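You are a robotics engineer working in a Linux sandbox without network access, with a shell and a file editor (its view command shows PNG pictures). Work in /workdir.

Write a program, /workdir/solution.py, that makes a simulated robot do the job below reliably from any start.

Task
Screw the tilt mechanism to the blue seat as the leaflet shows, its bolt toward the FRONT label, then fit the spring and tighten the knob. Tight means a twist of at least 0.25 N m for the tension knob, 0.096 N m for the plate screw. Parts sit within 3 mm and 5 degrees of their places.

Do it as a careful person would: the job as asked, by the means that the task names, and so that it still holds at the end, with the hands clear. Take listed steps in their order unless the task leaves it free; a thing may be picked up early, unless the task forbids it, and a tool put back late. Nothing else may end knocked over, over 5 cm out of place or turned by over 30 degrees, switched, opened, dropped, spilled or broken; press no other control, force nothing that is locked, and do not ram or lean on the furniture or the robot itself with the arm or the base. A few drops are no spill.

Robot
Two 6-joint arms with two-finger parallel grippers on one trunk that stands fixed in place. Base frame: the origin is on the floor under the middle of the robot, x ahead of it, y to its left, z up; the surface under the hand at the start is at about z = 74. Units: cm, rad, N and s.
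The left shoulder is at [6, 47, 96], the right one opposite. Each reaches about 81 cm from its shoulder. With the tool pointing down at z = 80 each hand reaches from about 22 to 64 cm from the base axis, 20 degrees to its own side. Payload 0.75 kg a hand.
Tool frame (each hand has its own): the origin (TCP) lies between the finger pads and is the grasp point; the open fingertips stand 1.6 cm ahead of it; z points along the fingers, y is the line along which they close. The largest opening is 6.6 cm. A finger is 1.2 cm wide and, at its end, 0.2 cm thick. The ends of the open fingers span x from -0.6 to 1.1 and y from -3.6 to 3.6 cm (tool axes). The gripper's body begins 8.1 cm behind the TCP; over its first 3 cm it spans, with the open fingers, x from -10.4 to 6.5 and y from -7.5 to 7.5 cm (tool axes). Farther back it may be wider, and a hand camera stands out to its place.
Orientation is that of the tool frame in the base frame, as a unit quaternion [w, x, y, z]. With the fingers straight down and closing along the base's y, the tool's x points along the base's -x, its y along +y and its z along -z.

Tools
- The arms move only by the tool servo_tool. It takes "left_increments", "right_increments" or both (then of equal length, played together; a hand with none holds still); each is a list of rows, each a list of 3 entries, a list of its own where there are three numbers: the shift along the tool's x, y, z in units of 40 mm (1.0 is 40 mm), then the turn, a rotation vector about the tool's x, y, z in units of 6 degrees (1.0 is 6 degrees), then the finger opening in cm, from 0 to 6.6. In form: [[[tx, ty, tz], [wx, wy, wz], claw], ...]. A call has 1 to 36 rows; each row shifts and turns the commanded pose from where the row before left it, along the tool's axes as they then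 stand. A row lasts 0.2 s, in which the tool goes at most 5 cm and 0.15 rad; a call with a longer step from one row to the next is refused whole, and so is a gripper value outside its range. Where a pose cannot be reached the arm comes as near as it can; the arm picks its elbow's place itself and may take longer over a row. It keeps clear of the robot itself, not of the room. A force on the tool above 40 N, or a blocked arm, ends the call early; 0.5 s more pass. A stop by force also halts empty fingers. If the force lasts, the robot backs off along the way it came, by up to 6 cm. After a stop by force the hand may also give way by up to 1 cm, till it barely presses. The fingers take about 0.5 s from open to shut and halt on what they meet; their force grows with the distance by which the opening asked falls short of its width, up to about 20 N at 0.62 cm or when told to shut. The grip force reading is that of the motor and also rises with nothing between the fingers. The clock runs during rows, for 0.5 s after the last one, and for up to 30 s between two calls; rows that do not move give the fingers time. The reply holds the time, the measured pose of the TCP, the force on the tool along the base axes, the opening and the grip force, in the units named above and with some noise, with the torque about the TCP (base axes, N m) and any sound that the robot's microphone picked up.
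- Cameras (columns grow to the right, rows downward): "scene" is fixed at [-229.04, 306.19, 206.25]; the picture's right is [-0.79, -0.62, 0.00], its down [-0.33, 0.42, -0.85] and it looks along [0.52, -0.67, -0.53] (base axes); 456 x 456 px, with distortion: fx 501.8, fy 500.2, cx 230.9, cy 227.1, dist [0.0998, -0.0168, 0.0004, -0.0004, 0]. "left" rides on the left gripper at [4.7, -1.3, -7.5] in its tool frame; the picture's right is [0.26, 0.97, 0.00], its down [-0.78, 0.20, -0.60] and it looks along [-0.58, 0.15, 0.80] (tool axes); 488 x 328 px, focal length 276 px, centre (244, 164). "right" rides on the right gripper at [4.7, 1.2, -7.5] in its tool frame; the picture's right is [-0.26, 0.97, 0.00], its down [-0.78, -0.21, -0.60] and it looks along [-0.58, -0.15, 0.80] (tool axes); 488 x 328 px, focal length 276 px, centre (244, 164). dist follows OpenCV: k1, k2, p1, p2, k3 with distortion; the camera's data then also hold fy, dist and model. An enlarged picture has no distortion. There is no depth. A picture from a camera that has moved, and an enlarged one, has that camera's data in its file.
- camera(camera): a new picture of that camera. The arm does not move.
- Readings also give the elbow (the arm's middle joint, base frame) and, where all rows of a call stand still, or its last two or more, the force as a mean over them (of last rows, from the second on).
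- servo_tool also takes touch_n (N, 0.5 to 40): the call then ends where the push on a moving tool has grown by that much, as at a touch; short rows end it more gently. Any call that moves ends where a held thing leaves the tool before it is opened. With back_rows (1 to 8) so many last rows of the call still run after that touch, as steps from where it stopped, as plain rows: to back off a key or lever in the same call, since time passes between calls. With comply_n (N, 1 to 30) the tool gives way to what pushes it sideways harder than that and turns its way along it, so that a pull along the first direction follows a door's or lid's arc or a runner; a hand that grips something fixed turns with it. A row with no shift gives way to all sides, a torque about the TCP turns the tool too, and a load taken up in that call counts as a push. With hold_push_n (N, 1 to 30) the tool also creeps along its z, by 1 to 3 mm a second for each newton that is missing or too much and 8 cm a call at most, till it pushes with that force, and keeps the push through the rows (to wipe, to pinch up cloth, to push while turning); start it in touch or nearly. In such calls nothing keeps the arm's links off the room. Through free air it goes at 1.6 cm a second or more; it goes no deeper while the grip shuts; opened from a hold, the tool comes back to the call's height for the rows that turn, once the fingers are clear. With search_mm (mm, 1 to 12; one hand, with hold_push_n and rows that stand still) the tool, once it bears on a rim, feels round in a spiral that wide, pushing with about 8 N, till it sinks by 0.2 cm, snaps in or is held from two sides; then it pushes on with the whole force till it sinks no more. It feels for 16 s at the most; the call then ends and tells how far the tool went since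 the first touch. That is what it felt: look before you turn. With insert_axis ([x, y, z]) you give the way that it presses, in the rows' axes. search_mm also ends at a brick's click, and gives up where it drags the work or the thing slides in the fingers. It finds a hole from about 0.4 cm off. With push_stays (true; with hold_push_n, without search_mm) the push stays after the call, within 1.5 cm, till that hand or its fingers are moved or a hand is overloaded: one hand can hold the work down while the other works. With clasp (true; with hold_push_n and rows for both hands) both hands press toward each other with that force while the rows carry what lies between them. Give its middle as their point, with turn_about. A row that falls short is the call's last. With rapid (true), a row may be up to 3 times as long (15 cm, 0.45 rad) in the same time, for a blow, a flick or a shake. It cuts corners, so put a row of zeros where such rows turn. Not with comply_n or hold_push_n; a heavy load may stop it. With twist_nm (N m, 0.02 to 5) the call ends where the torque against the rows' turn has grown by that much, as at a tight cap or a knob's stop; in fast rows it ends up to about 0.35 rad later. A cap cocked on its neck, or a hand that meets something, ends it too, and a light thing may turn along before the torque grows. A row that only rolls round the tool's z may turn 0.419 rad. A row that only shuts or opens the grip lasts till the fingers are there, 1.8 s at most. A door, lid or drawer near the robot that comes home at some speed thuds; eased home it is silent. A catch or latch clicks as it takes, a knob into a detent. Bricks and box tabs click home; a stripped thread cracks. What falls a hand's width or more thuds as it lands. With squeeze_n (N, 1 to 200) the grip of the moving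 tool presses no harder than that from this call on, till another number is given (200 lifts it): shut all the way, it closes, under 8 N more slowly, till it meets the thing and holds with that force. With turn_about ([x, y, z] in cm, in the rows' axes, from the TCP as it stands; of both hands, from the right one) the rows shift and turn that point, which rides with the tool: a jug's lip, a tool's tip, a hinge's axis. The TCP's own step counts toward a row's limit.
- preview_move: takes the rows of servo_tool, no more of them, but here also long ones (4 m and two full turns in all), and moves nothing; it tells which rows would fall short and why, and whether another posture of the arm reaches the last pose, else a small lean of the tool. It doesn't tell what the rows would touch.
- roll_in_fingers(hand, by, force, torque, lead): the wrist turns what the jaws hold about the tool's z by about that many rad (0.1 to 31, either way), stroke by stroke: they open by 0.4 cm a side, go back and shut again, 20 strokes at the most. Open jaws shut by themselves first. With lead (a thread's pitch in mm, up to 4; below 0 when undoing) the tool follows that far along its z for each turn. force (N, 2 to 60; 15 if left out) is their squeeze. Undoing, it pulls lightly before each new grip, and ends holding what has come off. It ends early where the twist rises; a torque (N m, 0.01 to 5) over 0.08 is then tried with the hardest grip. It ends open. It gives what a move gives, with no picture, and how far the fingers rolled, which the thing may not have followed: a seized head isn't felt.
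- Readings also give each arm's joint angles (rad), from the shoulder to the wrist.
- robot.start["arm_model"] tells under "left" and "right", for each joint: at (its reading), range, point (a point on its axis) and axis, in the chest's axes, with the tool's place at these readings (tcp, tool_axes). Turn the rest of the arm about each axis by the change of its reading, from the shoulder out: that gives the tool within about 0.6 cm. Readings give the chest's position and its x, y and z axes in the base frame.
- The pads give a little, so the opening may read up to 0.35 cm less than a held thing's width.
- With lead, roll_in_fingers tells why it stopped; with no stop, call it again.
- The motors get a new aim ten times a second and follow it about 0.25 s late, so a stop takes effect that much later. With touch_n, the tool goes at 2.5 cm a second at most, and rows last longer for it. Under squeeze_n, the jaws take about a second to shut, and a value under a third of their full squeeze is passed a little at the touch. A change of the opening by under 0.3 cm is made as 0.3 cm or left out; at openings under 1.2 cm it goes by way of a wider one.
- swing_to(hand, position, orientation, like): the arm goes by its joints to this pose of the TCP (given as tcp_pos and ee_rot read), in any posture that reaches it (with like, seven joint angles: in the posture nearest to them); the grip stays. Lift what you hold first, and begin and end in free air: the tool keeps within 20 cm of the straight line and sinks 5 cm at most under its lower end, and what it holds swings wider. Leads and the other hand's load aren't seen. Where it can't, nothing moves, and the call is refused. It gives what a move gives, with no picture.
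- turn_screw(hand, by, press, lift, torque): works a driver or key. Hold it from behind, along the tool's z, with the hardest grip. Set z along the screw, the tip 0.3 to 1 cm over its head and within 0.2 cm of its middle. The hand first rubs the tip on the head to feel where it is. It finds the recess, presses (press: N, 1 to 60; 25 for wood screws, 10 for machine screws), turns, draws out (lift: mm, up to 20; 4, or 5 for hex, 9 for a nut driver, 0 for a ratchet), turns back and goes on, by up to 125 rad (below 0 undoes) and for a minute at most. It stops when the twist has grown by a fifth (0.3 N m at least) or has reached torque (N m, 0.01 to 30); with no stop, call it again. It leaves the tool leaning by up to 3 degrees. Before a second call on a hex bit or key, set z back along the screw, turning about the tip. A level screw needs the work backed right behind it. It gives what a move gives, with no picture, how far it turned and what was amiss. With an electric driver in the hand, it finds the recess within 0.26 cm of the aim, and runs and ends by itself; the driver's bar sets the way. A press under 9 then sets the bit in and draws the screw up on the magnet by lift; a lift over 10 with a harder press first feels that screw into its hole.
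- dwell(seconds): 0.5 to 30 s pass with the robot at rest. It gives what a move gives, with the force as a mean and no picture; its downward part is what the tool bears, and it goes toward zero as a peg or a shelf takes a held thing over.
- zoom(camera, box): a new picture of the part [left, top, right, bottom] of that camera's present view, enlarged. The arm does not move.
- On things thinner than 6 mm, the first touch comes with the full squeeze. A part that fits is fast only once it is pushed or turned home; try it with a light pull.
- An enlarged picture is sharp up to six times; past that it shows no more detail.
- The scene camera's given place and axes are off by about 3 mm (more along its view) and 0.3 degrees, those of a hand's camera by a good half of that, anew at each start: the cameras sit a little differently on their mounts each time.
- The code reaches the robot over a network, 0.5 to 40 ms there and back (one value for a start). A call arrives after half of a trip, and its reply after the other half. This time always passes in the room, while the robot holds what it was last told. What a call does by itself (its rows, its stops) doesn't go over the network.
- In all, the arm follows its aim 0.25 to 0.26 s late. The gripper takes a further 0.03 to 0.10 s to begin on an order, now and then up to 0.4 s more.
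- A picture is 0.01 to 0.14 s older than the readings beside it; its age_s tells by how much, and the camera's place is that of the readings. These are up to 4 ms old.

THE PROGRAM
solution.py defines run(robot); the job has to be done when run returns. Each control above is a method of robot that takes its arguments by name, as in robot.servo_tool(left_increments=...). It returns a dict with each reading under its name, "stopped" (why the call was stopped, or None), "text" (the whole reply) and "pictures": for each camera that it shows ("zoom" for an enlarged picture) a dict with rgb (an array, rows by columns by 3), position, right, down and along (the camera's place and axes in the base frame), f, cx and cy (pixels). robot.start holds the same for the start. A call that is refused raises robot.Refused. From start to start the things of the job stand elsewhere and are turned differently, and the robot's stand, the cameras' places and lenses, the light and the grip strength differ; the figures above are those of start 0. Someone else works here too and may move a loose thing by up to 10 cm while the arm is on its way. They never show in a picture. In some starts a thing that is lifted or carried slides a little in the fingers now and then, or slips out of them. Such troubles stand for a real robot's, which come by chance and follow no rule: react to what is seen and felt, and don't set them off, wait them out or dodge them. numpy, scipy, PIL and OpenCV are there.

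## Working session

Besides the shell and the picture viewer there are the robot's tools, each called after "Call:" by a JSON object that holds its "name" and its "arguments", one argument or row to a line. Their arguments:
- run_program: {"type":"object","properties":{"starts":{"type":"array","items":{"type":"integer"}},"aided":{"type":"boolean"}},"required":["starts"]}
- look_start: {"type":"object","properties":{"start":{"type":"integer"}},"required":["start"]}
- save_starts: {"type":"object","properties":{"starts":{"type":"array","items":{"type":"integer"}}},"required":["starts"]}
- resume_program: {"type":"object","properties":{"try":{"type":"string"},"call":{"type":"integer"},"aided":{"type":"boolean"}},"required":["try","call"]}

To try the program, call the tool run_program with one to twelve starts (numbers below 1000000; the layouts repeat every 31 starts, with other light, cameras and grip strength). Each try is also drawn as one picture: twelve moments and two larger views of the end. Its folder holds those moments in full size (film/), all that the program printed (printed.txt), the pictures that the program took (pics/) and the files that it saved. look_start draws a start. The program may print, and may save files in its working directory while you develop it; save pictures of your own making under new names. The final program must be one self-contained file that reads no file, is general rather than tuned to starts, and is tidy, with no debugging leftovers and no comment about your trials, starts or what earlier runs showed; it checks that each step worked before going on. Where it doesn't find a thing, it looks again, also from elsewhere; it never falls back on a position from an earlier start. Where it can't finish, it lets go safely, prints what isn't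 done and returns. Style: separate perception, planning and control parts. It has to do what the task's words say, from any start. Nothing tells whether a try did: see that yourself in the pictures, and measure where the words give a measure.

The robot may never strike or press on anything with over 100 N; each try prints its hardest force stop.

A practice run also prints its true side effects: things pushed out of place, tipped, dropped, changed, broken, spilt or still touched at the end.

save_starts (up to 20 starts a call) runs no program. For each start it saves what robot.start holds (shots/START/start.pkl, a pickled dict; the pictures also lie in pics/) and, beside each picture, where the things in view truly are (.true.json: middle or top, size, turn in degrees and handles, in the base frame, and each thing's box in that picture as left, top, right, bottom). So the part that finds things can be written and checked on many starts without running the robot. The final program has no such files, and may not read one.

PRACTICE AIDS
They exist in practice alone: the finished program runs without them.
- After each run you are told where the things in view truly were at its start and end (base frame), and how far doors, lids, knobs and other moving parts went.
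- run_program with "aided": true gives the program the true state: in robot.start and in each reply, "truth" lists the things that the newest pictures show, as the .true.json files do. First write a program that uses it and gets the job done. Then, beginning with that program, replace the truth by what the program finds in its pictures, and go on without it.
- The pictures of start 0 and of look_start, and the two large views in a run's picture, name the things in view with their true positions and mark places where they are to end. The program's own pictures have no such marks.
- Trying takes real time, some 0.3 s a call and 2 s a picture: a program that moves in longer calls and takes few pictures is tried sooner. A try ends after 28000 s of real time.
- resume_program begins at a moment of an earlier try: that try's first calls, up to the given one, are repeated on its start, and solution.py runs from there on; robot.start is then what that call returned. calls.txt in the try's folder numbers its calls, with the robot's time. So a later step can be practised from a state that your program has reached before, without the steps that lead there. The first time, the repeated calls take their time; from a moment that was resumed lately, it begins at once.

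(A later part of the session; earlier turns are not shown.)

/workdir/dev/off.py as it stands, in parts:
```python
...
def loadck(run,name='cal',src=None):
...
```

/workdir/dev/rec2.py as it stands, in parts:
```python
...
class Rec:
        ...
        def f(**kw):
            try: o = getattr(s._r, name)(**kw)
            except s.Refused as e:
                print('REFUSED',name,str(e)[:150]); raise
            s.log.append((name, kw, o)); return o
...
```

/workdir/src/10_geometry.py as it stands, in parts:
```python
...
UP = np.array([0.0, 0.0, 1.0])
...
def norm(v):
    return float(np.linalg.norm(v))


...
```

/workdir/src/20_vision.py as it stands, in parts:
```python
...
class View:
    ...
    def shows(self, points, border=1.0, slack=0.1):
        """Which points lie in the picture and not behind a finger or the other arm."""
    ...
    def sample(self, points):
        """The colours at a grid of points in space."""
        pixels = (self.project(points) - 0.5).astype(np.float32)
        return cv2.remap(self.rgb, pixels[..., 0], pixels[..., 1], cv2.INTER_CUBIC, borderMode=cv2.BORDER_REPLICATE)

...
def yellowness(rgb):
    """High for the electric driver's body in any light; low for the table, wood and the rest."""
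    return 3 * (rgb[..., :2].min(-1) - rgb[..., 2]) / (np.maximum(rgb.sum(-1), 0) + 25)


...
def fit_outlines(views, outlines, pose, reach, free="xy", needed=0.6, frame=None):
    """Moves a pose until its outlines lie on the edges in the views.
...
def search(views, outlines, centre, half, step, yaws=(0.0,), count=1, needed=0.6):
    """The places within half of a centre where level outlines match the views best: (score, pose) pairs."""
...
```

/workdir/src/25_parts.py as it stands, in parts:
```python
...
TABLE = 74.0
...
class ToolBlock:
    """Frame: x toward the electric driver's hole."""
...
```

View /workdir/m1.png

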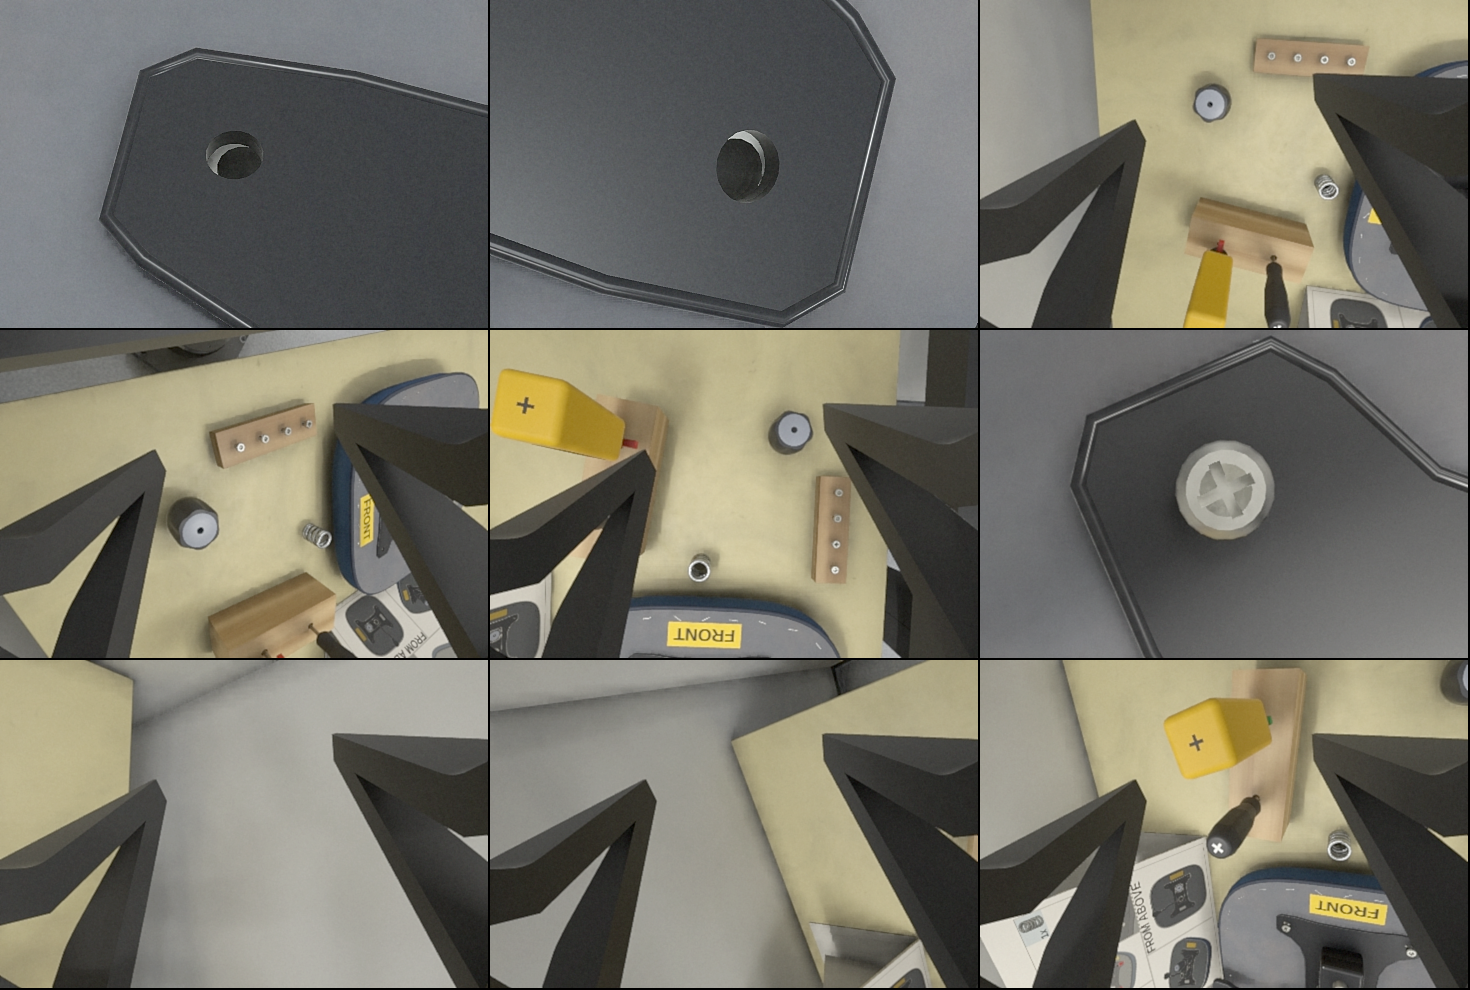

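```bash
cd /workdir; sed -n 1,391p src/20_vision.py | sed -n '/^class Outline/,$p'
```

```text
class Outline:
    """Points along an edge, with the directions that lead from its higher shade to its lower one.

    A wall of some depth may hang from the edge, facing outward (depth > 0) or inward (depth < 0).
    Where that wall shows, the edge to be seen is its foot. A glossy edge may be brighter on either side.
    """

    def __init__(self, points, outward, shade=brightness, depth=0.0, glossy=False, along=None):
        """along is the direction of an edge that is not level."""
        self.points = np.array(points, float)
        self.outward = np.array(outward, float)
        self.along = np.cross(self.outward, UP) if along is None else np.array(along, float)
        self.shade = shade
        self.depth = depth
        self.glossy = glossy

    def part(self, which):
        return Outline(self.points[which], self.outward[which], self.shade, self.depth, self.glossy)

    @classmethod
    def circle(cls, centre, radius, sign=1, count=48, **options):
        """A level circle; with sign 1 the shade is higher inside."""
        angles = np.arange(count) * 2 * math.pi / count
        spokes = np.c_[np.cos(angles), np.sin(angles), np.zeros(count)]
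        return cls(centre + radius * spokes, sign * spokes, **options)

    @classmethod
    def polygon(cls, corners, z, sign=1, spacing=0.3, **options):
        """A level polygon with its corners counter-clockwise."""
        points, outward = [], []
        for a, b in zip(corners, np.roll(corners, -1, axis=0)):
            count, along = max(1, round(norm(b - a) / spacing)), unit(b - a)
            points += [[*(a + (b - a) * (i + 0.5) / count), z] for i in range(count)]
            outward += [[sign * along[1], -sign * along[0], 0.0]] * count
        return cls(points, outward, **options)

    @classmethod
    def rectangle(cls, low, high, z, **options):
        return cls.polygon(np.array([low, (high[0], low[1]), high, (low[0], high[1])], float), z, **options)

    @classmethod
    def flank(cls, a, b, radius, eye, toward, spacing=0.15, **options):
        """One side of a round bar from a to b, as it shows from an eye: the side that faces toward a direction."""
        along = unit(np.subtract(b, a))
        sight = np.cross(along, np.cross(a - eye, along))
        side, sine = unit(np.cross(along, sight)), radius / norm(sight)
        outward = side * math.copysign(math.sqrt(1 - sine ** 2), side @ toward) - unit(sight) * sine
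        points = np.linspace(a, b, round(norm(np.subtract(b, a)) / spacing)) + radius * outward
        return cls(points, [outward] * len(points), along=along, **options)

    def at(self, pose, eye):
        """The edge as it shows from a point when its thing is at a pose."""
        points, outward = pose(self.points), self.outward @ pose.R.T
        wall = self.depth * ((eye - points) * outward).sum(1) > 0
        points -= np.outer(wall * abs(self.depth), pose.R[:, 2])
        return Outline(points, outward, self.shade, along=self.along @ pose.R.T)

    def trace(self, view, reach):
        """For each point: how far outward the edge really lies, how clear it is (0 to 1), and if it is in view."""
        across = np.linalg.norm(view.project(self.points + 0.01 * self.outward) - view.project(self.points), axis=1)
        step = np.maximum(0.005 / np.maximum(across, 1e-6), reach / 30)
        marks = np.arange(-36, 37)
        offsets = step[:, None] * marks
        strip = self.shade(view.sample(self.points[:, None] + offsets[..., None] * self.outward[:, None]))
        fall = -cv2.sepFilter2D(strip, -1, np.float32([-1, -3, -4, -3, 0, 3, 4, 3, 1]) / 11, np.float32([1]))
        best = np.where(np.abs(offsets) <= np.maximum(reach, step[:, None]), fall, -9)[:, 1:-1].argmax(1) + 1
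        before, peak, after = (fall[np.arange(len(best)), best + k] for k in (-1, 0, 1))
        fraction = np.clip((before - after) / np.minimum(2 * (before - 2 * peak + after), -1e-6), -1, 1)
        found = (marks[best] + fraction) * step
        shown = view.shows(self.points + found[:, None] * self.outward, 3, 0.25)
        real = (peak >= before) & (peak >= after) & shown
        return found, real * np.clip(peak / 0.15 - 0.2, 0, 1), shown


def robust_solve(A, b, weights, scale, prior):
    """Least squares that lets go of residuals well beyond scale. Gives the solution and each row's last weight."""
    x = np.zeros(A.shape[1])
    for spread in scale * np.array([30, 10, 5, 3, 2, 1.5, 1, 1, 1]):
        w = weights / (1 + ((A @ x - b) / spread) ** 2) ** 2
        x = np.linalg.solve(A.T @ (A * w[:, None]) + np.diag((scale / np.asarray(prior)) ** 2), A.T @ (w * b))
    return x, w


def fit_outlines(views, outlines, pose, reach, free="xy", needed=0.6, frame=None):
    """Moves a pose until its outlines lie on the edges in the views.

    free names what may change: shifts (x, y, z) and turns (a, b, t) along the axes of a frame. Gives the pose and the
    share of the points in view that fit; if less than the needed part of them is in view, the rest count as misfits.
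    """
    frame = frame or Pose(pose.p)
    prior = [(3.0 if name in "xyz" else 0.5) if name in free else 1e-7 for name in "xyzabt"] + [0.03] * len(outlines)
    scale = max(0.02, 0.6 * min(view.grain(pose.p) for view in views))
    for share in (1.0, 0.5, 0.25):
        rows, misses, weights, in_view = [], [], [], 0
        for view, (k, outline) in itertools.product(views, enumerate(outlines)):
            placed = outline.at(pose, view.pose.p)
            found, clear, shown = placed.trace(view, max(reach * share, 2.5 * scale))
            sight = placed.points - view.pose.p
            normal = np.cross(placed.along, sight)
            normal *= (np.sign((normal * placed.outward).sum(1)) / np.linalg.norm(normal, axis=1))[:, None]
            slant = (normal * placed.outward).sum(1)
            growth = np.zeros((len(found), len(outlines)))
            growth[:, k] = 1
            rows.append(np.c_[normal @ frame.R, np.cross(placed.points - frame.p, normal) @ frame.R, growth])
            misses.append(found * slant)
            weights.append(clear)
            in_view += shown.sum()
        change, weights = robust_solve(np.vstack(rows), np.concatenate(misses), np.concatenate(weights), scale, prior)
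        pose = pose.turned_about(frame.p, exp_rot(frame.R @ change[3:6])).shifted(frame.R @ change[:3])
    return pose, weights.sum() / max(in_view, needed * len(weights) / len(views))


class Plan:
    """A view, or an image made from it, redrawn as seen from straight above, on the level of a centre point."""

    def __init__(self, view, centre, half, step, image=None):
        cells = math.ceil(half / step)
        size, camera = (2 * cells + 1,) * 2, view.pose
        corner = centre - [cells * step, cells * step, 0]
        local = camera.R.T @ np.c_[[step, 0, 0], [0, step, 0], corner - camera.p]
        image, spacing = view.rgb if image is None else image, step / view.grain(centre)
        if spacing > 1.3:
            image = cv2.GaussianBlur(image, (0, 0), 0.4 * spacing)

        def redrawn(source, shrink, **options):
            f, (cx, cy) = view.f / shrink, view.centre / shrink - 0.5
            return cv2.warpPerspective(source, np.array([[f, 0, cx], [0, f, cy], [0, 0, 1]]) @ local, size, **options)

        self.image = redrawn(image, 1, flags=cv2.INTER_CUBIC | cv2.WARP_INVERSE_MAP, borderMode=cv2.BORDER_REPLICATE)
        ahead = local[2, 0] * np.arange(size[0]) + local[2, 1] * np.arange(size[0])[:, None] + local[2, 2] > 1
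        self.seen = ahead & (redrawn(view.clear(), 4, flags=cv2.INTER_NEAREST | cv2.WARP_INVERSE_MAP) > 0)
        self.blur = max(1.0, 0.8 * view.grain(centre) / step)

    def slopes(self, shade):
        """The direction of the shade's fall; of unit length where there is a clear edge."""
        image = cv2.GaussianBlur(shade(self.image), (0, 0), self.blur)
        gx, gy = (cv2.Sobel(image, -1, *order) * self.blur / 8 for order in ((1, 0), (0, 1)))
        size = np.sqrt(gx ** 2 + gy ** 2 + 0.035 ** 2)
        return -gx / size * self.seen, -gy / size * self.seen


def facing(x, y, glossy):
    """A direction; for glossy edges with its angle doubled, so that opposite directions agree."""
    return (x * x - y * y, 2 * x * y) if glossy else (x, y)


def peaks(scores, yaws, centre, step, count, apart):
    """The highest scores of a plan, some cells apart, each with its pose."""
    found = []
    for _ in range(count):
        row, column = np.unravel_index(scores.argmax(), scores.shape)
        offset = (np.array([column, row]) - len(scores) // 2) * step
        found.append((float(scores[row, column]), Pose(centre + np.r_[offset, 0], rot_z(yaws[row, column]))))
        cv2.circle(scores, (int(column), int(row)), apart, -1.0, -1)
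    return found


def search(views, outlines, centre, half, step, yaws=(0.0,), count=1, needed=0.6):
    """The places within half of a centre where level outlines match the views best: (score, pose) pairs."""
    rim = math.ceil(max(np.linalg.norm(o.points[:, :2], axis=1).max() for o in outlines) / step) + 1
    feet = [Outline(o.points - abs(o.depth) * UP, o.outward, o.shade) for o in outlines if abs(o.depth) > 1]
    outlines, layers = outlines + feet, []
    for z, shade, glossy in dict.fromkeys((o.points[0, 2], o.shade, o.glossy) for o in outlines):
        plans = [Plan(view, centre + z * UP, half + rim * step, step) for view in views]
        own = [o for o in outlines if (o.points[0, 2], o.shade, o.glossy) == (z, shade, glossy)]
        maps = [[*facing(*plan.slopes(shade), glossy), plan.seen] for plan in plans]
        layers.append((np.vstack([o.points for o in own]), np.vstack([o.outward for o in own]), glossy,
                       np.sum(maps, axis=0, dtype=np.float32)))
    enough = 1.15 * needed * sum(len(o.points) for o in outlines) * min(len(views), 1.5)
    best = turn = None
    for yaw in yaws:
        sums = 0
        for points, outward, glossy, maps in layers:
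            cells = np.round(points @ rot_z(yaw).T / step).astype(int) + rim
            kernels = np.zeros((3, 2 * rim + 1, 2 * rim + 1), np.float32)
            for kernel, values in zip(kernels, [*facing(*(outward @ rot_z(yaw).T).T[:2], glossy), 1.0]):
                np.add.at(kernel, (cells[:, 1], cells[:, 0]), values)
            sums = sums + np.array([cv2.filter2D(image, -1, kernel)[rim:-rim, rim:-rim]
                                    for image, kernel in zip(maps, kernels)])
        score = (sums[0] + sums[1]) / np.maximum(sums[2], enough)
        turn = np.full(score.shape, yaw) if best is None else np.where(score > best, yaw, turn)
        best = score if best is None else np.maximum(best, score)
    return peaks(best, turn, centre, step, count, rim)


def resting(profile, tilt):
    """The pose of a round thing, given by rings (z, radius), that rests at a tilt with its middle over the origin."""
    z, radius = np.transpose(profile)
    lowest = (z * math.cos(tilt) - radius * math.sin(tilt)).min()
    return Pose([-math.sin(tilt) * (z.min() + z.max()) / 2, 0, -lowest], rot_y(tilt))


def silhouette(rings, pose, eye, step, rim):
    """The cells of a plan round the origin that a round thing, given by rings (z, radius), hides from an eye."""
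    mask = np.zeros((2 * rim + 1,) * 2, np.uint8)
    points = np.array([pose(Outline.circle([0, 0, z], radius, count=24).points) for z, radius in rings])
    sights = points - eye
    cells = np.round(16 * ((points[..., :2] - points[..., 2:] * sights[..., :2] / sights[..., 2:]) / step + rim))
    for pair in zip(cells, cells[1:]):
        cv2.fillConvexPoly(mask, cv2.convexHull(np.vstack(pair).astype(np.int32)), 1, shift=4)
    return mask


def correlate(image, kernel):
    rim = len(kernel) // 2
    return cv2.filter2D(np.float32(image), -1, np.float32(kernel))[rim:-rim, rim:-rim]


class Patch:
    """The look of a round thing within which a shade is high. From the score sure on, it counts as found."""

    def __init__(self, profile, shade, sure=0.47):
        self.profile = profile
        self.shade = shade
        self.sure = sure

    def maps(self, view, centre, half, step):
        plan = Plan(view, centre, half, step, self.shade(view.rgb))
        return np.where(plan.seen, plan.image, 0.3)

    def scores(self, image, pose, eye, step, rim):
        z, radius = np.transpose(self.profile)
        longer = [(z.min() - 0.4 * np.ptp(z), radius.min()), (z.max() + 0.4 * np.ptp(z), radius.min())]
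        inside, line = (silhouette(rings, pose, eye, step, rim) for rings in (self.profile, longer))
        width = 2 * round(0.55 * radius.max() / step) + 1
        around = cv2.dilate(inside, cv2.getStructuringElement(cv2.MORPH_ELLIPSE, (width, width)))
        within, beside, beyond = (correlate(image, mask / max(mask.sum(), 8))
                                  for mask in (inside, around - inside, line > around))
        return within - np.maximum(beside, 0.7 * beyond)


class Contour:
    """The look of a dark round thing with a disc on each end: (z, radius, 1 if lighter or -1 if darker)."""

    def __init__(self, profile, discs, sure=0.4):
        self.profile = profile
        self.discs = discs
        self.sure = sure

    @staticmethod
    def maps(view, centre, half, step):
        plan = Plan(view, centre, half, step)
        slopes = plan.slopes(brightness)
        return [*slopes, *facing(*slopes, True), plan.seen]

    def scores(self, maps, pose, eye, step, rim):
        image = -np.float32(silhouette(self.profile, pose, eye, step, rim))
        for z, radius, shade in self.discs:
            if (pose.inverse()(eye)[2] - z) * (1 if z > 0 else -1) > 0:
                image += shade * np.float32(silhouette([(z, radius)] * 2, pose, eye, step, rim))
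        x, y = (-cv2.Sobel(cv2.GaussianBlur(image, (0, 0), 0.6), -1, *order) for order in ((1, 0), (0, 1)))
        size = np.hypot(x, y) + 1e-6
        kernels = [0.4 * x, 0.4 * y, *(0.6 * part / size for part in facing(x, y, True)), size]
        *parts, shown = (correlate(one, kernel) for one, kernel in zip(maps, kernels))
        return sum(parts) / np.maximum(shown, 0.8 * size.sum())


def search_shape(views, look, tilt, centre, half, step, yaws, count=1):
    """Where round a point of the ground a thing of some look seems to rest at a tilt: (score, pose) pairs."""
    rest, (z, radius) = resting(look.profile, tilt), np.transpose(look.profile)
    lift = rest([0, 0, np.average(z, weights=radius ** 2)])[2] * UP
    rim = math.ceil((0.75 * np.ptp(z) + 1.6 * radius.max()) / step)
    maps = [look.maps(view, centre + lift, half + rim * step, step) for view in views]
    best = turn = None
    for yaw in yaws:
        score = np.mean([look.scores(own, Pose(-lift, rot_z(yaw)) @ rest, view.pose.p - centre - lift, step, rim)
                         for view, own in zip(views, maps)], axis=0)
        turn = np.full(score.shape, yaw) if best is None else np.where(score > best, yaw, turn)
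        best = score if best is None else np.maximum(best, score)
    found = peaks(best, turn, centre, step, count, round(0.7 * np.ptp(z) / step))
    return [(score, pose @ rest) for score, pose in found]
```

```bash
cd /workdir; cat > t98.py <<'E'
exec(open('dev/off.py').read())
import re
dbg=lambda *a:None
for run in sys.argv[1:]:
    ck=dict((m[0],int(m[1])) for m in re.findall(r'checkpoint (\w+) call (\d+)',open(run+'/o.txt').read()))
    if 'right' not in ck: continue
    J,V,L=loadck(run,'right')
    views=[V[i] for i in V if ck['mech']<i<ck['right']]
    centre = np.array([J.seat.p[0] + 1, -29.0, TABLE]); kind=ToolBlock
    turn = 1.5 * kind.STEP / max(np.linalg.norm(o.points[:, :2], axis=1).max() for o in kind.EDGES)
    yaws = np.arange(0, kind.PERIOD, turn)
    out=[]
    for score, pose in search(views, kind.EDGES, centre, 27, kind.STEP, yaws, 3, 0.6):
        p,share=fit_outlines(views, kind.EDGES, pose, 2 * kind.STEP, "xyt", 0.6)
        out.append('%.2f/%.2f@%s'%(score,share,(p.p-J.seat.p)[:2].round()))
    print(run[5:],len(views),(J.places[ToolBlock].p-J.seat.p)[:2].round(),*out,flush=True)
E
python t98.py runs/111_start1{57,58,59,60,61,62} > a1.txt & python t98.py runs/111_start1{63,64,74,80,84,87} > a2.txt; wait; cat a1.txt a2.txt
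```

```text
111_start157 5 [ 11. -35.] 0.42/0.49@[ 11. -35.] 0.38/0.23@[-20. -34.] 0.36/0.33@[ 26. -57.]
111_start158 5 [ 17. -34.] 0.44/0.51@[ 17. -34.] 0.37/0.12@[ 26. -42.] 0.37/0.14@[-14. -36.]
111_start159 5 [  7. -33.] 0.39/0.55@[  7. -33.] 0.35/0.10@[-22.  -7.] 0.31/0.14@[-18. -26.]
111_start160 4 [ 28. -58.] 0.51/0.37@[ 28. -58.] 0.39/0.18@[  9. -33.] 0.32/0.14@[-16. -25.]
111_start161 5 [ 12. -32.] 0.44/0.12@[-18. -27.] 0.44/0.57@[ 12. -32.] 0.37/0.14@[-1. -7.]
111_start162 5 [  8. -33.] 0.38/0.46@[  8. -33.] 0.34/0.18@[ -4. -12.] 0.32/0.06@[-18. -28.]bash: 18537 Killed                     python t98.py runs/111_start1{63,64,74,80,84,87} > a2.txt
```

```bash
cd /workdir; sed -n '1,/^class Outline/p' src/20_vision.py; cat src/25_parts.py; free -g
```

```text
# ======================================================================================
# Perception
# ======================================================================================

FOCAL = 275.5
SIZE = np.array([488.0, 328.0])


class View:
    """A picture of a hand's camera. Its place follows the arm's calibration."""

    FINGER = np.array([(x, y, z) for xs, ys, z in (((-0.6, 0.6), (-0.05, 0.3), 1.7), ((-2.0, 2.4), (-0.05, 2.0), -2.8),
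                                                   ((-2.8, 3.3), (-0.05, 2.6), -4.6), ((-2.8, 3.3), (-0.05, 2.6), -6.2))
                       for x in xs for y in ys])
    FINGER_FACES = ConvexHull(FINGER).equations

    def __init__(self, arm, q, gap, picture=None, spheres=None):
        """spheres are the centres and radii that cover the other arm."""
        self.arm = arm
        self.q = q
        self.gap = gap
        self.spheres = spheres
        self.f, self.centre = FOCAL, SIZE / 2
        self._clear = None
        if picture is not None:
            self.rgb = picture["rgb"].astype(np.float32)
            self.f, self.centre = picture["f"], np.array([picture["cx"], picture["cy"]])

    @property
    def pose(self):
        return self.arm.camera(self.q)

    def project(self, points):
        local = self.pose.inverse()(points)
        return local[..., :2] / np.maximum(local[..., 2:], 0.1) * self.f + self.centre

    def rays(self, pixels):
        flat = (np.asarray(pixels, float) - self.centre) / self.f
        return np.concatenate([flat, np.ones_like(flat[..., :1])], axis=-1) @ self.pose.R.T

    def shows(self, points, border=1.0, slack=0.1):
        """Which points lie in the picture and not behind a finger or the other arm."""
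        pixels = self.project(points)
        seen = ((pixels > border) & (pixels < SIZE - border)).all(-1)
        eye = self.arm.mount.p
        sight = self.arm.tool(self.q).inverse()(points) - eye
        for side in (np.array([1, 1, 1]), np.array([1, -1, 1])):
            outside = self.FINGER_FACES[:, :3] @ (eye * side - [0, self.gap / 2, 0]) + self.FINGER_FACES[:, 3] - slack
            rate = (sight * side) @ self.FINGER_FACES[:, :3].T + 1e-9
            crossing = -outside / rate
            seen &= np.where(rate < 0, crossing, 0).max(-1) > np.where(rate > 0, crossing, 1).min(-1).clip(max=1)
        if self.spheres is not None:
            sight, centres = points - self.pose.p, self.spheres[0] - self.pose.p
            along, length = sight @ centres.T, (sight ** 2).sum(-1, keepdims=True)
            share = np.clip(along / length, 0, 1)
            seen &= ((centres ** 2).sum(1) - 2 * share * along + share ** 2 * length > self.spheres[1] ** 2).all(-1)
        return seen

    def clear(self):
        """A coarse picture of where distant things would show."""
        if self._clear is None:
            pixels = np.dstack(np.meshgrid(np.arange(2, SIZE[0], 4), np.arange(2, SIZE[1], 4)))
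            self._clear = self.shows(self.pose.p + 60 * self.rays(pixels), 0, 0.3).astype(np.uint8)
        return self._clear

    def sample(self, points):
        """The colours at a grid of points in space."""
        pixels = (self.project(points) - 0.5).astype(np.float32)
        return cv2.remap(self.rgb, pixels[..., 0], pixels[..., 1], cv2.INTER_CUBIC, borderMode=cv2.BORDER_REPLICATE)

    def grain(self, point):
        """The size of a pixel at a point."""
        return norm(point - self.pose.p) / self.f


def brightness(rgb):
    return np.log(np.maximum(rgb.mean(-1), 0) + 25)


def faint(rgb):
    """Brightness, for edges of little contrast."""
    return 2.5 * brightness(rgb)


def warmth(rgb):
    """High for yellow, orange and wood; near zero for grey, black and steel."""
    return 4 * (rgb[..., 0] - rgb[..., 2]) / (np.maximum(rgb.sum(-1), 0) + 90)


def redness(rgb):
    """High for wood; near zero for the table, grey and steel."""
    return 12 * (rgb[..., 0] - rgb[..., 1]) / (np.maximum(rgb.sum(-1), 0) + 90)


def yellowness(rgb):
    """High for the electric driver's body in any light; low for the table, wood and the rest."""
    return 3 * (rgb[..., :2].min(-1) - rgb[..., 2]) / (np.maximum(rgb.sum(-1), 0) + 25)


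def yellow_patches(rgb):
    """1 on patches of strong yellow and on what they enclose; else 0."""
    mask = np.uint8(cv2.GaussianBlur(yellowness(rgb), (0, 0), 1.0) > 0.6)
    contours = cv2.findContours(mask, cv2.RETR_EXTERNAL, cv2.CHAIN_APPROX_SIMPLE)[0]
    return np.float32(cv2.drawContours(mask, contours, -1, 1, -1))


def green_or_red(rgb):
    """1 for strong green, -1 for strong red; else 0."""
    red, green, blue = np.moveaxis(rgb, -1, 0) / (rgb.sum(-1) + 25)
    return np.float32(green - np.maximum(red, blue) > 0.1) - (red - 2 * green + blue / 2 > 0.1)


def glitter(rgb):
    """Near 1 where the brightness changes from pixel to pixel, as on a thread or a coil; near 0 on smooth ground."""
    image = cv2.GaussianBlur(rgb.mean(-1), (0, 0), 0.7)
    rough = cv2.GaussianBlur((image - cv2.GaussianBlur(image, (0, 0), 1.5)) ** 2, (0, 0), 1.2) ** 2
    return rough / (rough + 60 * np.percentile(rough[::3, ::3], 35) + 0.3)


class Outline:


# ---- the things: their sizes, and the edges by which they are known

TABLE = 74.0


def round_about(middle, *radii):
    """A point, then six points on a level circle round it for each radius."""
    return [middle] + [middle + radius * rot_z(deg(60 * k + 30 * ring))[:, 0]
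                       for ring, radius in enumerate(radii, 1) for k in range(6)]


def grid(xs, ys, z=0.0):
    return np.array([[(x, y, z) for x in xs] for y in ys])


class Seat:
    """Frame: the middle of the inserts, on the upturned underside; x toward the FRONT label."""

    TOP = TABLE + 5.8
    HOLES = np.array([[10.5, 7.5, 0], [-10.5, 7.5, 0], [-10.5, -7.5, 0], [10.5, -7.5, 0]])
    NUT = [Outline.circle([0, 0, 0], 0.92), Outline.circle([0, 0, 0], 0.29, -1, count=24),
           Outline.circle([0, 0, 0], 0.92, shade=warmth, count=24)]
    BORE, BORE_DEPTH = 0.3, 1.52
    BOXES = [((-18, -19, -4.2), (18, 19, 0)), ((-16.8, -17.8, -5.8), (16.8, 17.8, 0))]
    CORNER = 10.0
    FREE = np.array([[0, -11.5, 0], [6.5, 13, 0], [-15, 0, 0], [-6.5, -13, 0], [6.5, -13, 0]])
    LABEL = grid(np.linspace(12.8, 15.2, 7), np.linspace(-3.5, 3.5, 15))


def middle_of(kind):
    """The middle of a round thing, in its own frame."""
    heights = [z for z, _ in kind.PROFILE]
    return (min(heights) + max(heights)) / 2 * UP


def mirrored(quarter):
    """A polygon from its corners in the first quadrant."""
    half = np.vstack([quarter, np.array(quarter)[::-1] * [-1, 1]])
    return np.vstack([half, -half])


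class Mechanism:
    """Frame: the middle of the holes, on the plate's underside; x toward the bolt."""

    NAME, STEP, PERIOD, SCORE, SHARE = "tilt mechanism", 0.3, 2 * math.pi, 0.35, 0.35
    PLATE, HOLE = 0.28, 0.367
    BOLT = np.array([5.5, 0.0, 9.76])
    BOLT_END = [Outline.circle([0, 0, 0], 0.3, count=70, glossy=True), Outline.circle([0, 0, -0.2], 0.4, glossy=True)]
    RIM = Outline.polygon(mirrored([(11.52, 0.5), (11.65, 3.3), (12.0, 6.0), (12.0, 8.3), (11.5, 8.9), (9.3, 8.9),
                                    (8.7, 8.2), (8.05, 6.85), (6.8, 5.6), (4.6, 4.8), (0.5, 4.64)]),
                          PLATE, -1, 0.6, depth=-PLATE)
    MARKS = [Outline.rectangle((-10.0, -2.3), (-8.0, 2.3), PLATE), Outline.circle([-2.2, 0, 5.08], 1.9, count=32),
             Outline.circle([-2.2, 0, 5.08], 1.5, -1, count=32)]
    EDGES = [RIM] + MARKS
    BOXES = [((-12, -9, 0), (12, 9, 0.3)), ((-4.7, -2.8, 0), (8.2, 2.8, 4.0)), ((-4.1, -1.9, 0), (-0.3, 1.9, 5.1)),
             ((5.0, -0.5, 0), (6.0, 0.5, 9.8)), ((-3.4, 0, 0), (-1.6, 13, 3.2)), ((-5.5, 12, 0), (0.5, 19.7, 3.2))]
    SPHERES = ([(x, y, 0.6, 0.6) for x in (-11.4, 11.4) for y in (-8.3, -3, 3, 8.3)]
               + [(x, 0, 2.5, 2.8) for x in (-3, 2, 6)]
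               + [(5.5, 0, 9, 0.8), (-2.5, 11, 2.3, 1), (-2.5, 17.5, 2.3, 2.2)])
    WEIGHT, WIDTH = 11.0, 5.57
    GRIPS = [Pose([0.3, 0, z], leaning(0, deg(lean))) for z, lean in ((2.3, 0), (2.3, 12), (2.6, 25), (3.0, 38))]
    # Places on the housing's walls that a fingertip can push, and the way of the push.
    PUSHES = np.array([[(x, -2.8, 3.0), (0, 1, 0)] for x in (-3.9, 0.8, 3.0, 7.4)]
                      + [[(x, 2.8, 3.0), (0, -1, 0)] for x in (0.3, 3.0, 7.4)]
                      + [[(x, y, 3.0), (way, 0, 0)] for x, way in ((-4.7, 1), (8.2, -1)) for y in (-1.9, 0, 1.9)]
                      + [[(x, 2.8 * side, 3.0), unit((way, -side, 0))]
                         for x, way in ((-4.7, 1), (8.2, -1)) for side in (-1, 1)])
    MIDDLE_OF_WEIGHT, GYRATION = np.array([0.8, 0.6, 0.0]), 8.0


class ScrewBlock:
    NAME, STEP, PERIOD, SCORE, SHARE = "screw block", 0.25, math.pi, 0.25, 0.4
    EDGES = [Outline.rectangle((-7.5, -2.2), (7.5, 2.2), 2.0, shade=redness, depth=2.0)]
    HEADS = np.array([[x, 0, 3.15] for x in (-5.25, -1.75, 1.75, 5.25)])
    BOXES = [((-7.5, -2.2, 0), (7.5, 2.2, 2.0)), ((-5.8, -0.5, 0), (5.8, 0.5, 3.15))]


class Screw:
    """Frame: the middle of the head's top."""

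    NAME = "screw"
    TIP = np.array([0.0, 0.0, -2.0])
    STANDING, SEATED = Seat.TOP + 1.3, Seat.TOP + 0.66
    ON_PLATE = [Outline.circle([0, 0, 0], 0.41, count=70), Outline.circle([0, 0, -0.13], 0.525, count=70, glossy=True)]
    ON_WOOD = [Outline.circle([0, 0, -0.13], 0.525, -1, count=90, shade=redness)]
    PROFILE = [(0, 0.41), (-0.13, 0.525), (-0.38, 0.525), (-0.38, 0.3), (-1.9, 0.3), (-2.0, 0.21)]
    LOOK, SIZE, TILTS = Patch(PROFILE, glitter), 2.0, (0, 79, 180)
    SPHERES = [(0, 0, -0.3, 0.55), (0, 0, -1.6, 0.4)]
    OPENING, WIDTHS, NEAR = 2.4, (0.88, 1.12), 0.8

    @staticmethod
    def grasp(place, R):
        """The tool's pose that holds the head by the lower corner of the fingertips."""
        return Pose(place(-0.25 * UP) - R @ [-0.33 * R[2, 0], 0.0, 1.3], R)


class Spring:
    NAME, STEP, PERIOD, SCORE, SHARE = "spring", 0.12, 0, 0.4, 0.3
    HEIGHT, GRIP, SEATED = 4.0, 2.7, Seat.TOP + 4.05
    EDGES = [Outline.circle([0, 0, 3.8], 1.05, -1), Outline.circle([0, 0, 3.8], 1.43, -1, shade=warmth, depth=-3.6)]
    RING = [Outline.circle([0, 0, 3.8], 1.05, -1), Outline.circle([0, 0, 3.8], 1.43)]
    PROFILE = [(0, 1.43), (HEIGHT, 1.43)]
    LOOK, SIZE, TILTS = Patch(PROFILE, glitter), 5.0, (0, 90)
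    BOXES = [((-1.5, -1.5, 0), (1.5, 1.5, HEIGHT))]
    SPHERES = [(0, 0, 1, 1.8), (0, 0, 3, 1.8)]
    OPENING, WIDTHS, NEAR = 5.0, (2.6, 3.15), 5.2

    @classmethod
    def grasp(cls, place, R):
        return Pose(place(cls.GRIP * UP), R)


class Knob:
    NAME, STEP, PERIOD, SCORE, SHARE = "tension knob", 0.15, 0, 0.55, 0.5
    HEIGHT, GRIP, SEATED = 4.8, 3.4, Seat.TOP + 6.25
    EDGES = [Outline.circle([0, 0, HEIGHT], 2.08), Outline.circle([0, 0, HEIGHT], 0.42, -1, count=24)]
    PROFILE = [(0, 2.25), (0.8, 2.68), (4.2, 2.65), (HEIGHT, 2.35)]
    LOOK, SIZE, TILTS = Contour(PROFILE, [(0, 1.72, -1), (HEIGHT, 2.08, 1)]), 6.0, (0, 90, 180)
    BOXES = [((-2.6, -2.6, 0), (2.6, 2.6, HEIGHT))]
    SPHERES = [(0, 0, 2.4, 3.3)]
    OPENING, WIDTHS, NEAR = 6.6, (4.3, 5.5), 5.2
    TRAVEL, PERCH = 0.75, 0.8   # how far its thread draws it down, and how high it rests on the bolt's end

    @classmethod
    def grasp(cls, place, R):
        return Pose(place(cls.GRIP * UP), R)


class ToolBlock:
    """Frame: x toward the electric driver's hole."""

    NAME, STEP, PERIOD, SCORE, SHARE = "tool block", 0.3, math.pi, 0.2, 0.3
    EDGES = [Outline.rectangle((-9.5, -3.5), (9.5, 3.5), 7.0, shade=redness, depth=7.0, spacing=0.4)]
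    TOP, HOLE = TABLE + 7.0, np.array([4.2, 0.0, 0.6])
    MOUTH = [Outline.circle([0, 0, 0], 0.6, -1, count=80)]
    BOXES = [((-9.5, -3.5, 0), (9.5, 3.5, 7.0)), ((-6.0, -1.8, 0), (-2.4, 1.8, 19.7))]
    TOOLS = (-7, -3, 0), (7, 3, 23)   # holds the driver in either hole


class Driver:
    """Frame: the tip of the bit; y toward the green end of the way bar."""

    NAME, STEP, PERIOD, SCORE, SHARE = "electric screwdriver", 0.08, math.pi / 2, 0.3, 0.35
    LENGTH = 22.0
    EDGES = [Outline.polygon(mirrored([(0.5, 0.08), (0.08, 0.08), (0.08, 0.5)]), LENGTH, -1, 0.08, shade=warmth),
             Outline.rectangle((-2.05, -2.05), (2.05, 2.05), LENGTH - 0.2, shade=warmth, depth=10.5)]
    BOXES = [((-2.1, -2.8, 8.6), (2.1, 2.1, LENGTH)), ((-0.4, -0.4, 0), (0.4, 0.4, 9))]
    SPHERES = ([(0, 0, z, 2.6) for z in (12.5, 16, 19.8)] + [(0, 0, 10, 2.2)]
               + [(0, 0, z, 0.5) for z in (0.5, 2, 3.5, 5, 6.5)])
    WEIGHT, WIDTH = 3.5, 4.16
    PROFILE = [(11.2, 2.2), (LENGTH, 2.2)]
    LOOK, SIZE, TILTS = Patch(PROFILE, yellow_patches, 0.6), 11.0, (90,)
    OPENING, WIDTHS, NEAR = 6.6, (3.9, 4.5), 5.2
    BAR = np.array([[0.0, 2.2, 10.2], [0.0, -2.2, 10.2]])

    @classmethod
    def grasp(cls, place, R):
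        return Pose(place(middle_of(cls)), R)

    @staticmethod
    def grip(height, face):
        """A grip from the side with the camera on top, from where it sees the bit."""
        return Pose(height * UP, leaning(face * math.pi / 2, deg(76), math.pi))

    @staticmethod
    def body(eye):
        """The sides and the lower edge of the yellow body as they show from an eye before one of its faces."""
        front = np.round(unit(eye * [1, 1, 0]))
        side = np.cross(UP, front)
        a, b = (1.45 * (front + k * side) + 11.85 * UP for k in (-1, 1))
        return [Outline.flank(start, end, 0.65, eye, toward, shade=yellowness)
                for start, end, toward in ((a, a + 9 * UP, -side), (b, b + 9 * UP, side), (a, b, front))]

    @staticmethod
    def bit(eye):
        """The end of the bit and the side of it that the way bar leaves free, as they show from such an eye."""
        front = np.round(unit(eye * [1, 1, 0]))
        side = unit(eye * [1, 1, 0] - front * (eye @ front))
        end = Outline.circle([0, 0, 0.95], 0.3, count=70)
        return [end.part(end.outward @ unit(2 * front + side) > -0.1),
                Outline.flank(0.95 * UP, 2 * UP, 0.3, eye, side, 0.1), Outline.flank(2.2 * UP, 5 * UP, 0.33, eye, side)]
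               total        used        free      shared  buff/cache   available
Mem:               3           0           3           0           0           3
Swap:              0           0           0
```

```bash
cd /workdir; cat > t98.py <<'E'
exec(open('dev/off.py').read())
import re
dbg=lambda *a:None
def yellow(views,block):
    out=[]
    for end in (1,-1):
        spots=block(ToolBlock.HOLE*[end,1,1]+np.linspace(13,20,8)[:,None]*UP)[None]
        v=np.concatenate([yellowness(view.sample(spots))[view.shows(spots,2,0.3)] for view in views])
        out.append(((v>0.6).mean() if len(v) else -1,len(v)))
    return max(out)
for run in sys.argv[1:]:
    ck=dict((m[0],int(m[1])) for m in re.findall(r'checkpoint (\w+) call (\d+)',open(run+'/o.txt').read()))
    if 'right' not in ck: continue
    J,V,L=loadck(run,'right')
    views=[V[i] for i in V if ck['mech']<i<ck['right']]; del V,L
    centre = np.array([J.seat.p[0] + 1, -29.0, TABLE]); kind=ToolBlock
    turn = 1.5 * kind.STEP / max(np.linalg.norm(o.points[:, :2], axis=1).max() for o in kind.EDGES)
    yaws = np.arange(0, kind.PERIOD, turn)
    out=[]
    for score, pose in search(views, kind.EDGES, centre, 27, kind.STEP, yaws, 4, 0.6):
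        p,share=fit_outlines(views, kind.EDGES, pose, 2 * kind.STEP, "xyt", 0.6)
        out.append('%.2f/%.2f/y%.1f(%d)'%(score,share,*yellow(views,p)))
    print(run[5:],len(views),(J.places[ToolBlock].p-[J.seat.p[0],0,0])[:2].round(),*out,flush=True)
E
ls -la runs/111_start163/log.pkl; for r in runs/107_* runs/109_* runs/111_start1{57,58,59,60,61,62,64,87}; do python t98.py $r 2>&1 | tail -1; done
```

```text
-rw-r--r-- 1 agent agent 443869671 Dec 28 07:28 runs/111_start163/log.pkl
107_start133 11 [  5. -30.] 0.41/0.16/y0.0(40) 0.41/0.47/y1.0(36) 0.31/0.12/y0.0(33) 0.26/0.10/y0.0(30)
107_start134 5 [  7. -33.] 0.37/0.55/y1.0(13) 0.34/0.16/y0.0(27) 0.33/0.08/y0.0(5) 0.29/0.22/y0.1(9)
107_start135 6 [ 15. -30.] 0.50/0.41/y0.8(16) 0.37/0.22/y0.0(20) 0.34/0.08/y0.2(16) 0.27/0.10/y-1.0(0)
107_start136 6 [  9. -30.] 0.47/0.46/y1.0(25) 0.32/0.21/y0.0(31) 0.30/0.14/y-1.0(0) 0.24/0.08/y0.0(2)
107_start137 6 [ 12. -31.] 0.46/0.43/y1.0(15) 0.33/0.18/y0.7(6) 0.30/0.12/y0.0(40) 0.25/0.02/y-1.0(0)
107_start138 5 [  6. -29.] 0.61/0.28/y0.0(12) 0.44/0.47/y1.0(28) 0.36/0.11/y0.0(16) 0.34/0.16/y0.0(5)
107_start139 12 [  9. -30.] 0.43/0.40/y1.0(42) 0.31/0.11/y0.0(50) 0.25/0.05/y0.0(10) 0.24/0.08/y0.0(9)
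107_start140 5 [  7. -33.] 0.45/0.51/y0.9(29) 0.40/0.22/y0.0(9) 0.33/0.18/y-1.0(0) 0.30/0.08/y0.9(20)
107_start141 5 [  9. -31.] 0.47/0.49/y0.8(32) 0.31/0.06/y0.0(24) 0.30/0.19/y0.0(14) 0.30/0.08/y0.9(22)
107_start142 5 [  6. -28.] 0.49/0.62/y1.0(32) 0.44/0.26/y0.0(16) 0.32/0.15/y-1.0(0) 0.32/0.11/y0.0(8)
107_start143 4 [ 17. -29.] 0.46/0.51/y1.0(16) 0.34/0.24/y0.0(16) 0.31/0.19/y0.4(10) 0.30/0.05/y-1.0(0)
107_start144 5 [ 10. -32.] 0.45/0.59/y0.7(25) 0.32/0.30/y0.0(37) 0.30/0.29/y-1.0(0) 0.29/0.16/y0.0(8)
109_start145 4 [ 17. -28.] 0.48/0.56/y1.0(9) 0.38/0.25/y0.0(19) 0.36/0.19/y-1.0(0) 0.30/0.24/y-1.0(0)
109_start146 4 [  5. -37.] 0.46/0.62/y1.0(10) 0.39/0.28/y0.0(17) 0.27/0.14/y-1.0(0) 0.27/0.01/y0.0(8)
109_start147 13 [ 17. -28.] 0.39/0.56/y0.9(26) 0.34/0.19/y0.0(55) 0.30/0.07/y0.0(42) 0.25/0.06/y0.0(39)
109_start148 6 [  5. -30.] 0.47/0.56/y1.0(23) 0.29/0.07/y0.0(13) 0.28/0.12/y0.0(19) 0.24/0.06/y0.0(7)
109_start149 5 [  5. -34.] 0.48/0.46/y1.0(19) 0.44/0.35/y0.0(12) 0.38/0.18/y0.0(8) 0.28/0.06/y0.0(1)
109_start150 5 [ 14. -30.] 0.41/0.66/y1.0(8) 0.38/0.15/y0.0(24) 0.29/0.11/y0.0(3) 0.27/0.05/y0.0(16)
109_start151 15 [ 14. -29.] 0.42/0.52/y1.0(54) 0.32/0.19/y0.0(66) 0.25/0.07/y0.0(25) 0.23/0.08/y0.6(18)
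109_start152 5 [  8. -25.] 0.46/0.43/y-1.0(0) 0.42/0.49/y1.0(15) 0.32/0.17/y-1.0(0) 0.28/0.06/y0.0(15)
109_start153 5 [ 14. -25.] 0.42/0.29/y0.0(23) 0.37/0.56/y0.8(22) 0.32/0.11/y0.0(5) 0.29/0.10/y0.5(13)
109_start154 5 [  9. -32.] 0.39/0.55/y0.9(15) 0.34/0.18/y0.0(23) 0.26/0.08/y0.0(2) 0.25/0.14/y0.0(2)
109_start155 5 [  8. -31.] 0.48/0.63/y1.0(21) 0.37/0.31/y-1.0(0) 0.30/0.08/y0.0(27) 0.29/0.20/y0.0(2)
109_start156 5 [  2. -31.] 0.53/0.48/y0.9(32) 0.35/0.26/y0.0(18) 0.34/0.13/y0.0(8) 0.29/0.17/y-1.0(0)
111_start157 5 [ 11. -30.] 0.42/0.49/y0.9(18) 0.38/0.23/y0.0(21) 0.36/0.33/y-1.0(0) 0.31/0.14/y0.0(20)
111_start158 5 [ 17. -29.] 0.44/0.51/y1.0(10) 0.37/0.12/y1.0(2) 0.37/0.14/y0.0(38) 0.34/0.11/y0.0(3)
111_start159 5 [  7. -31.] 0.39/0.55/y0.9(12) 0.35/0.10/y-1.0(0) 0.31/0.14/y0.0(31) 0.31/0.24/y-1.0(0)
111_start160 4 [ 28. -53.] 0.51/0.37/y-1.0(0) 0.39/0.18/y1.0(24) 0.32/0.14/y0.0(16) 0.27/0.10/y0.8(16)
111_start161 5 [ 12. -28.] 0.44/0.12/y0.0(18) 0.44/0.57/y0.9(9) 0.37/0.14/y-1.0(0) 0.33/0.11/y0.0(12)
111_start162 5 [  8. -28.] 0.38/0.46/y1.0(28) 0.34/0.18/y0.0(6) 0.32/0.06/y0.0(28) 0.29/0.31/y0.0(3)
111_start164 4 [  5. -30.] 0.51/0.13/y0.0(8) 0.48/0.49/y1.0(22) 0.40/0.12/y0.0(9) 0.36/0.06/y0.4(19)
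111_start187 5 [  2. -31.] 0.55/0.52/y0.9(29) 0.39/0.37/y0.0(12) 0.32/0.23/y0.0(7) 0.27/0.13/y0.0(16)
```

```bash
cd /workdir; cat > t99.py <<'E'
exec(open('dev/off.py').read())
import re
dbg=lambda *a:None
for run in sys.argv[1:]:
    ck=dict((m[0],int(m[1])) for m in re.findall(r'checkpoint (\w+) call (\d+)',open(run+'/o.txt').read()))
    if 'right' not in ck: continue
    J,V,L=loadck(run,'right')
    views=[V[i] for i in V if ck['mech']<i<ck['right']]; del V,L
    centre = np.array([J.seat.p[0] + 1, -29.0, TABLE]); out=[]
    for kind in (ScrewBlock,Spring,Knob):
        turn = 1.5 * kind.STEP / max(np.linalg.norm(o.points[:, :2], axis=1).max() for o in kind.EDGES)
        yaws = np.arange(0, kind.PERIOD, turn) if kind.PERIOD else [0.0]
        for score, pose in search(views, kind.EDGES, centre, 27, kind.STEP, yaws, 2, 0.6):
            p,share=fit_outlines(views, kind.EDGES, pose, 2 * kind.STEP, "xyt" if kind.PERIOD else "xy", 0.6)
            out.append('%.2f/%.2f'%(score,share))
        out.append('|')
    print(run[5:],len(views),*out,flush=True)
E
for r in runs/107_* runs/109_* runs/111_start1{57,58,59,60,61,62,64,87}; do python t99.py $r 2>&1 | tail -1; done
```

```text
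107_start133 11 0.69/0.40 0.40/0.13 | 0.70/0.38 0.24/0.08 | 0.92/0.69 0.35/0.12 |
107_start134 5 0.77/0.68 0.50/0.28 | 0.70/0.54 0.34/0.08 | 0.97/0.78 0.38/0.24 |
107_start135 6 0.71/0.46 0.52/0.22 | 0.69/0.39 0.29/0.18 | 0.91/0.61 0.47/0.24 |
107_start136 6 0.74/0.49 0.40/0.14 | 0.70/0.46 0.30/0.20 | 0.94/0.54 0.48/0.14 |
107_start137 6 0.74/0.51 0.41/0.21 | 0.70/0.47 0.24/0.11 | 0.96/0.71 0.40/0.11 |
107_start138 5 0.83/0.64 0.49/0.11 | 0.69/0.50 0.45/0.16 | 0.97/0.79 0.57/0.34 |
107_start139 12 0.80/0.43 0.41/0.09 | 0.65/0.35 0.22/0.14 | 0.95/0.50 0.52/0.25 |
107_start140 5 0.78/0.72 0.38/0.12 | 0.69/0.50 0.30/0.13 | 0.96/0.78 0.31/0.08 |
107_start141 5 0.76/0.60 0.40/0.22 | 0.69/0.58 0.27/0.16 | 0.98/0.86 0.37/0.23 |
107_start142 5 0.71/0.66 0.51/0.21 | 0.69/0.62 0.25/0.15 | 0.97/0.84 0.45/0.20 |
107_start143 4 0.75/0.61 0.54/0.21 | 0.70/0.59 0.26/0.12 | 0.95/0.76 0.44/0.19 |
107_start144 5 0.75/0.71 0.44/0.29 | 0.68/0.62 0.25/0.09 | 0.96/0.86 0.42/0.15 |
109_start145 4 0.76/0.63 0.57/0.20 | 0.71/0.59 0.30/0.13 | 0.91/0.82 0.44/0.19 |
109_start146 4 0.74/0.68 0.44/0.18 | 0.70/0.59 0.23/0.08 | 0.96/0.77 0.38/0.13 |
109_start147 13 0.74/0.52 0.37/0.09 | 0.72/0.51 0.27/0.06 | 0.91/0.73 0.44/0.17 |
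109_start148 6 0.70/0.69 0.36/0.16 | 0.71/0.52 0.27/0.11 | 0.97/0.85 0.39/0.15 |
109_start149 5 0.75/0.65 0.39/0.15 | 0.75/0.59 0.30/0.07 | 0.96/0.85 0.38/0.18 |
109_start150 5 0.86/0.66 0.45/0.18 | 0.67/0.55 0.23/0.11 | 0.91/0.79 0.43/0.23 |
109_start151 15 0.75/0.62 0.41/0.20 | 0.69/0.50 0.22/0.09 | 0.97/0.75 0.36/0.15 |
109_start152 5 0.73/0.56 0.46/0.16 | 0.74/0.45 0.39/0.25 | 0.97/0.71 0.44/0.25 |
109_start153 5 0.77/0.66 0.47/0.31 | 0.67/0.59 0.27/0.12 | 0.96/0.79 0.44/0.18 |
109_start154 5 0.80/0.58 0.50/0.20 | 0.72/0.49 0.26/0.18 | 0.98/0.76 0.35/0.22 |
109_start155 5 0.67/0.60 0.48/0.32 | 0.63/0.50 0.27/0.10 | 0.96/0.81 0.41/0.11 |
109_start156 5 0.76/0.67 0.56/0.18 | 0.70/0.53 0.29/0.09 | 0.96/0.78 0.46/0.22 |
111_start157 5 0.65/0.64 0.41/0.26 | 0.73/0.56 0.27/0.19 | 0.95/0.81 0.32/0.24 |
111_start158 5 0.81/0.57 0.54/0.20 | 0.70/0.56 0.30/0.10 | 0.91/0.67 0.45/0.19 |
111_start159 5 0.82/0.55 0.49/0.26 | 0.73/0.54 0.33/0.12 | 0.96/0.82 0.44/0.19 |
111_start160 4 0.77/0.61 0.53/0.37 | 0.67/0.47 0.32/0.12 | 0.93/0.81 0.57/0.23 |
111_start161 5 0.78/0.60 0.48/0.21 | 0.71/0.50 0.26/0.12 | 0.94/0.72 0.42/0.15 |
111_start162 5 0.70/0.49 0.48/0.21 | 0.72/0.54 0.32/0.11 | 0.96/0.79 0.42/0.25 |
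111_start164 4 0.75/0.53 0.52/0.08 | 0.72/0.44 0.27/0.21 | 0.97/0.77 0.49/0.22 |
111_start187 5 0.75/0.70 0.55/0.43 | 0.69/0.62 0.30/0.12 | 0.93/0.76 0.46/0.26 |
```

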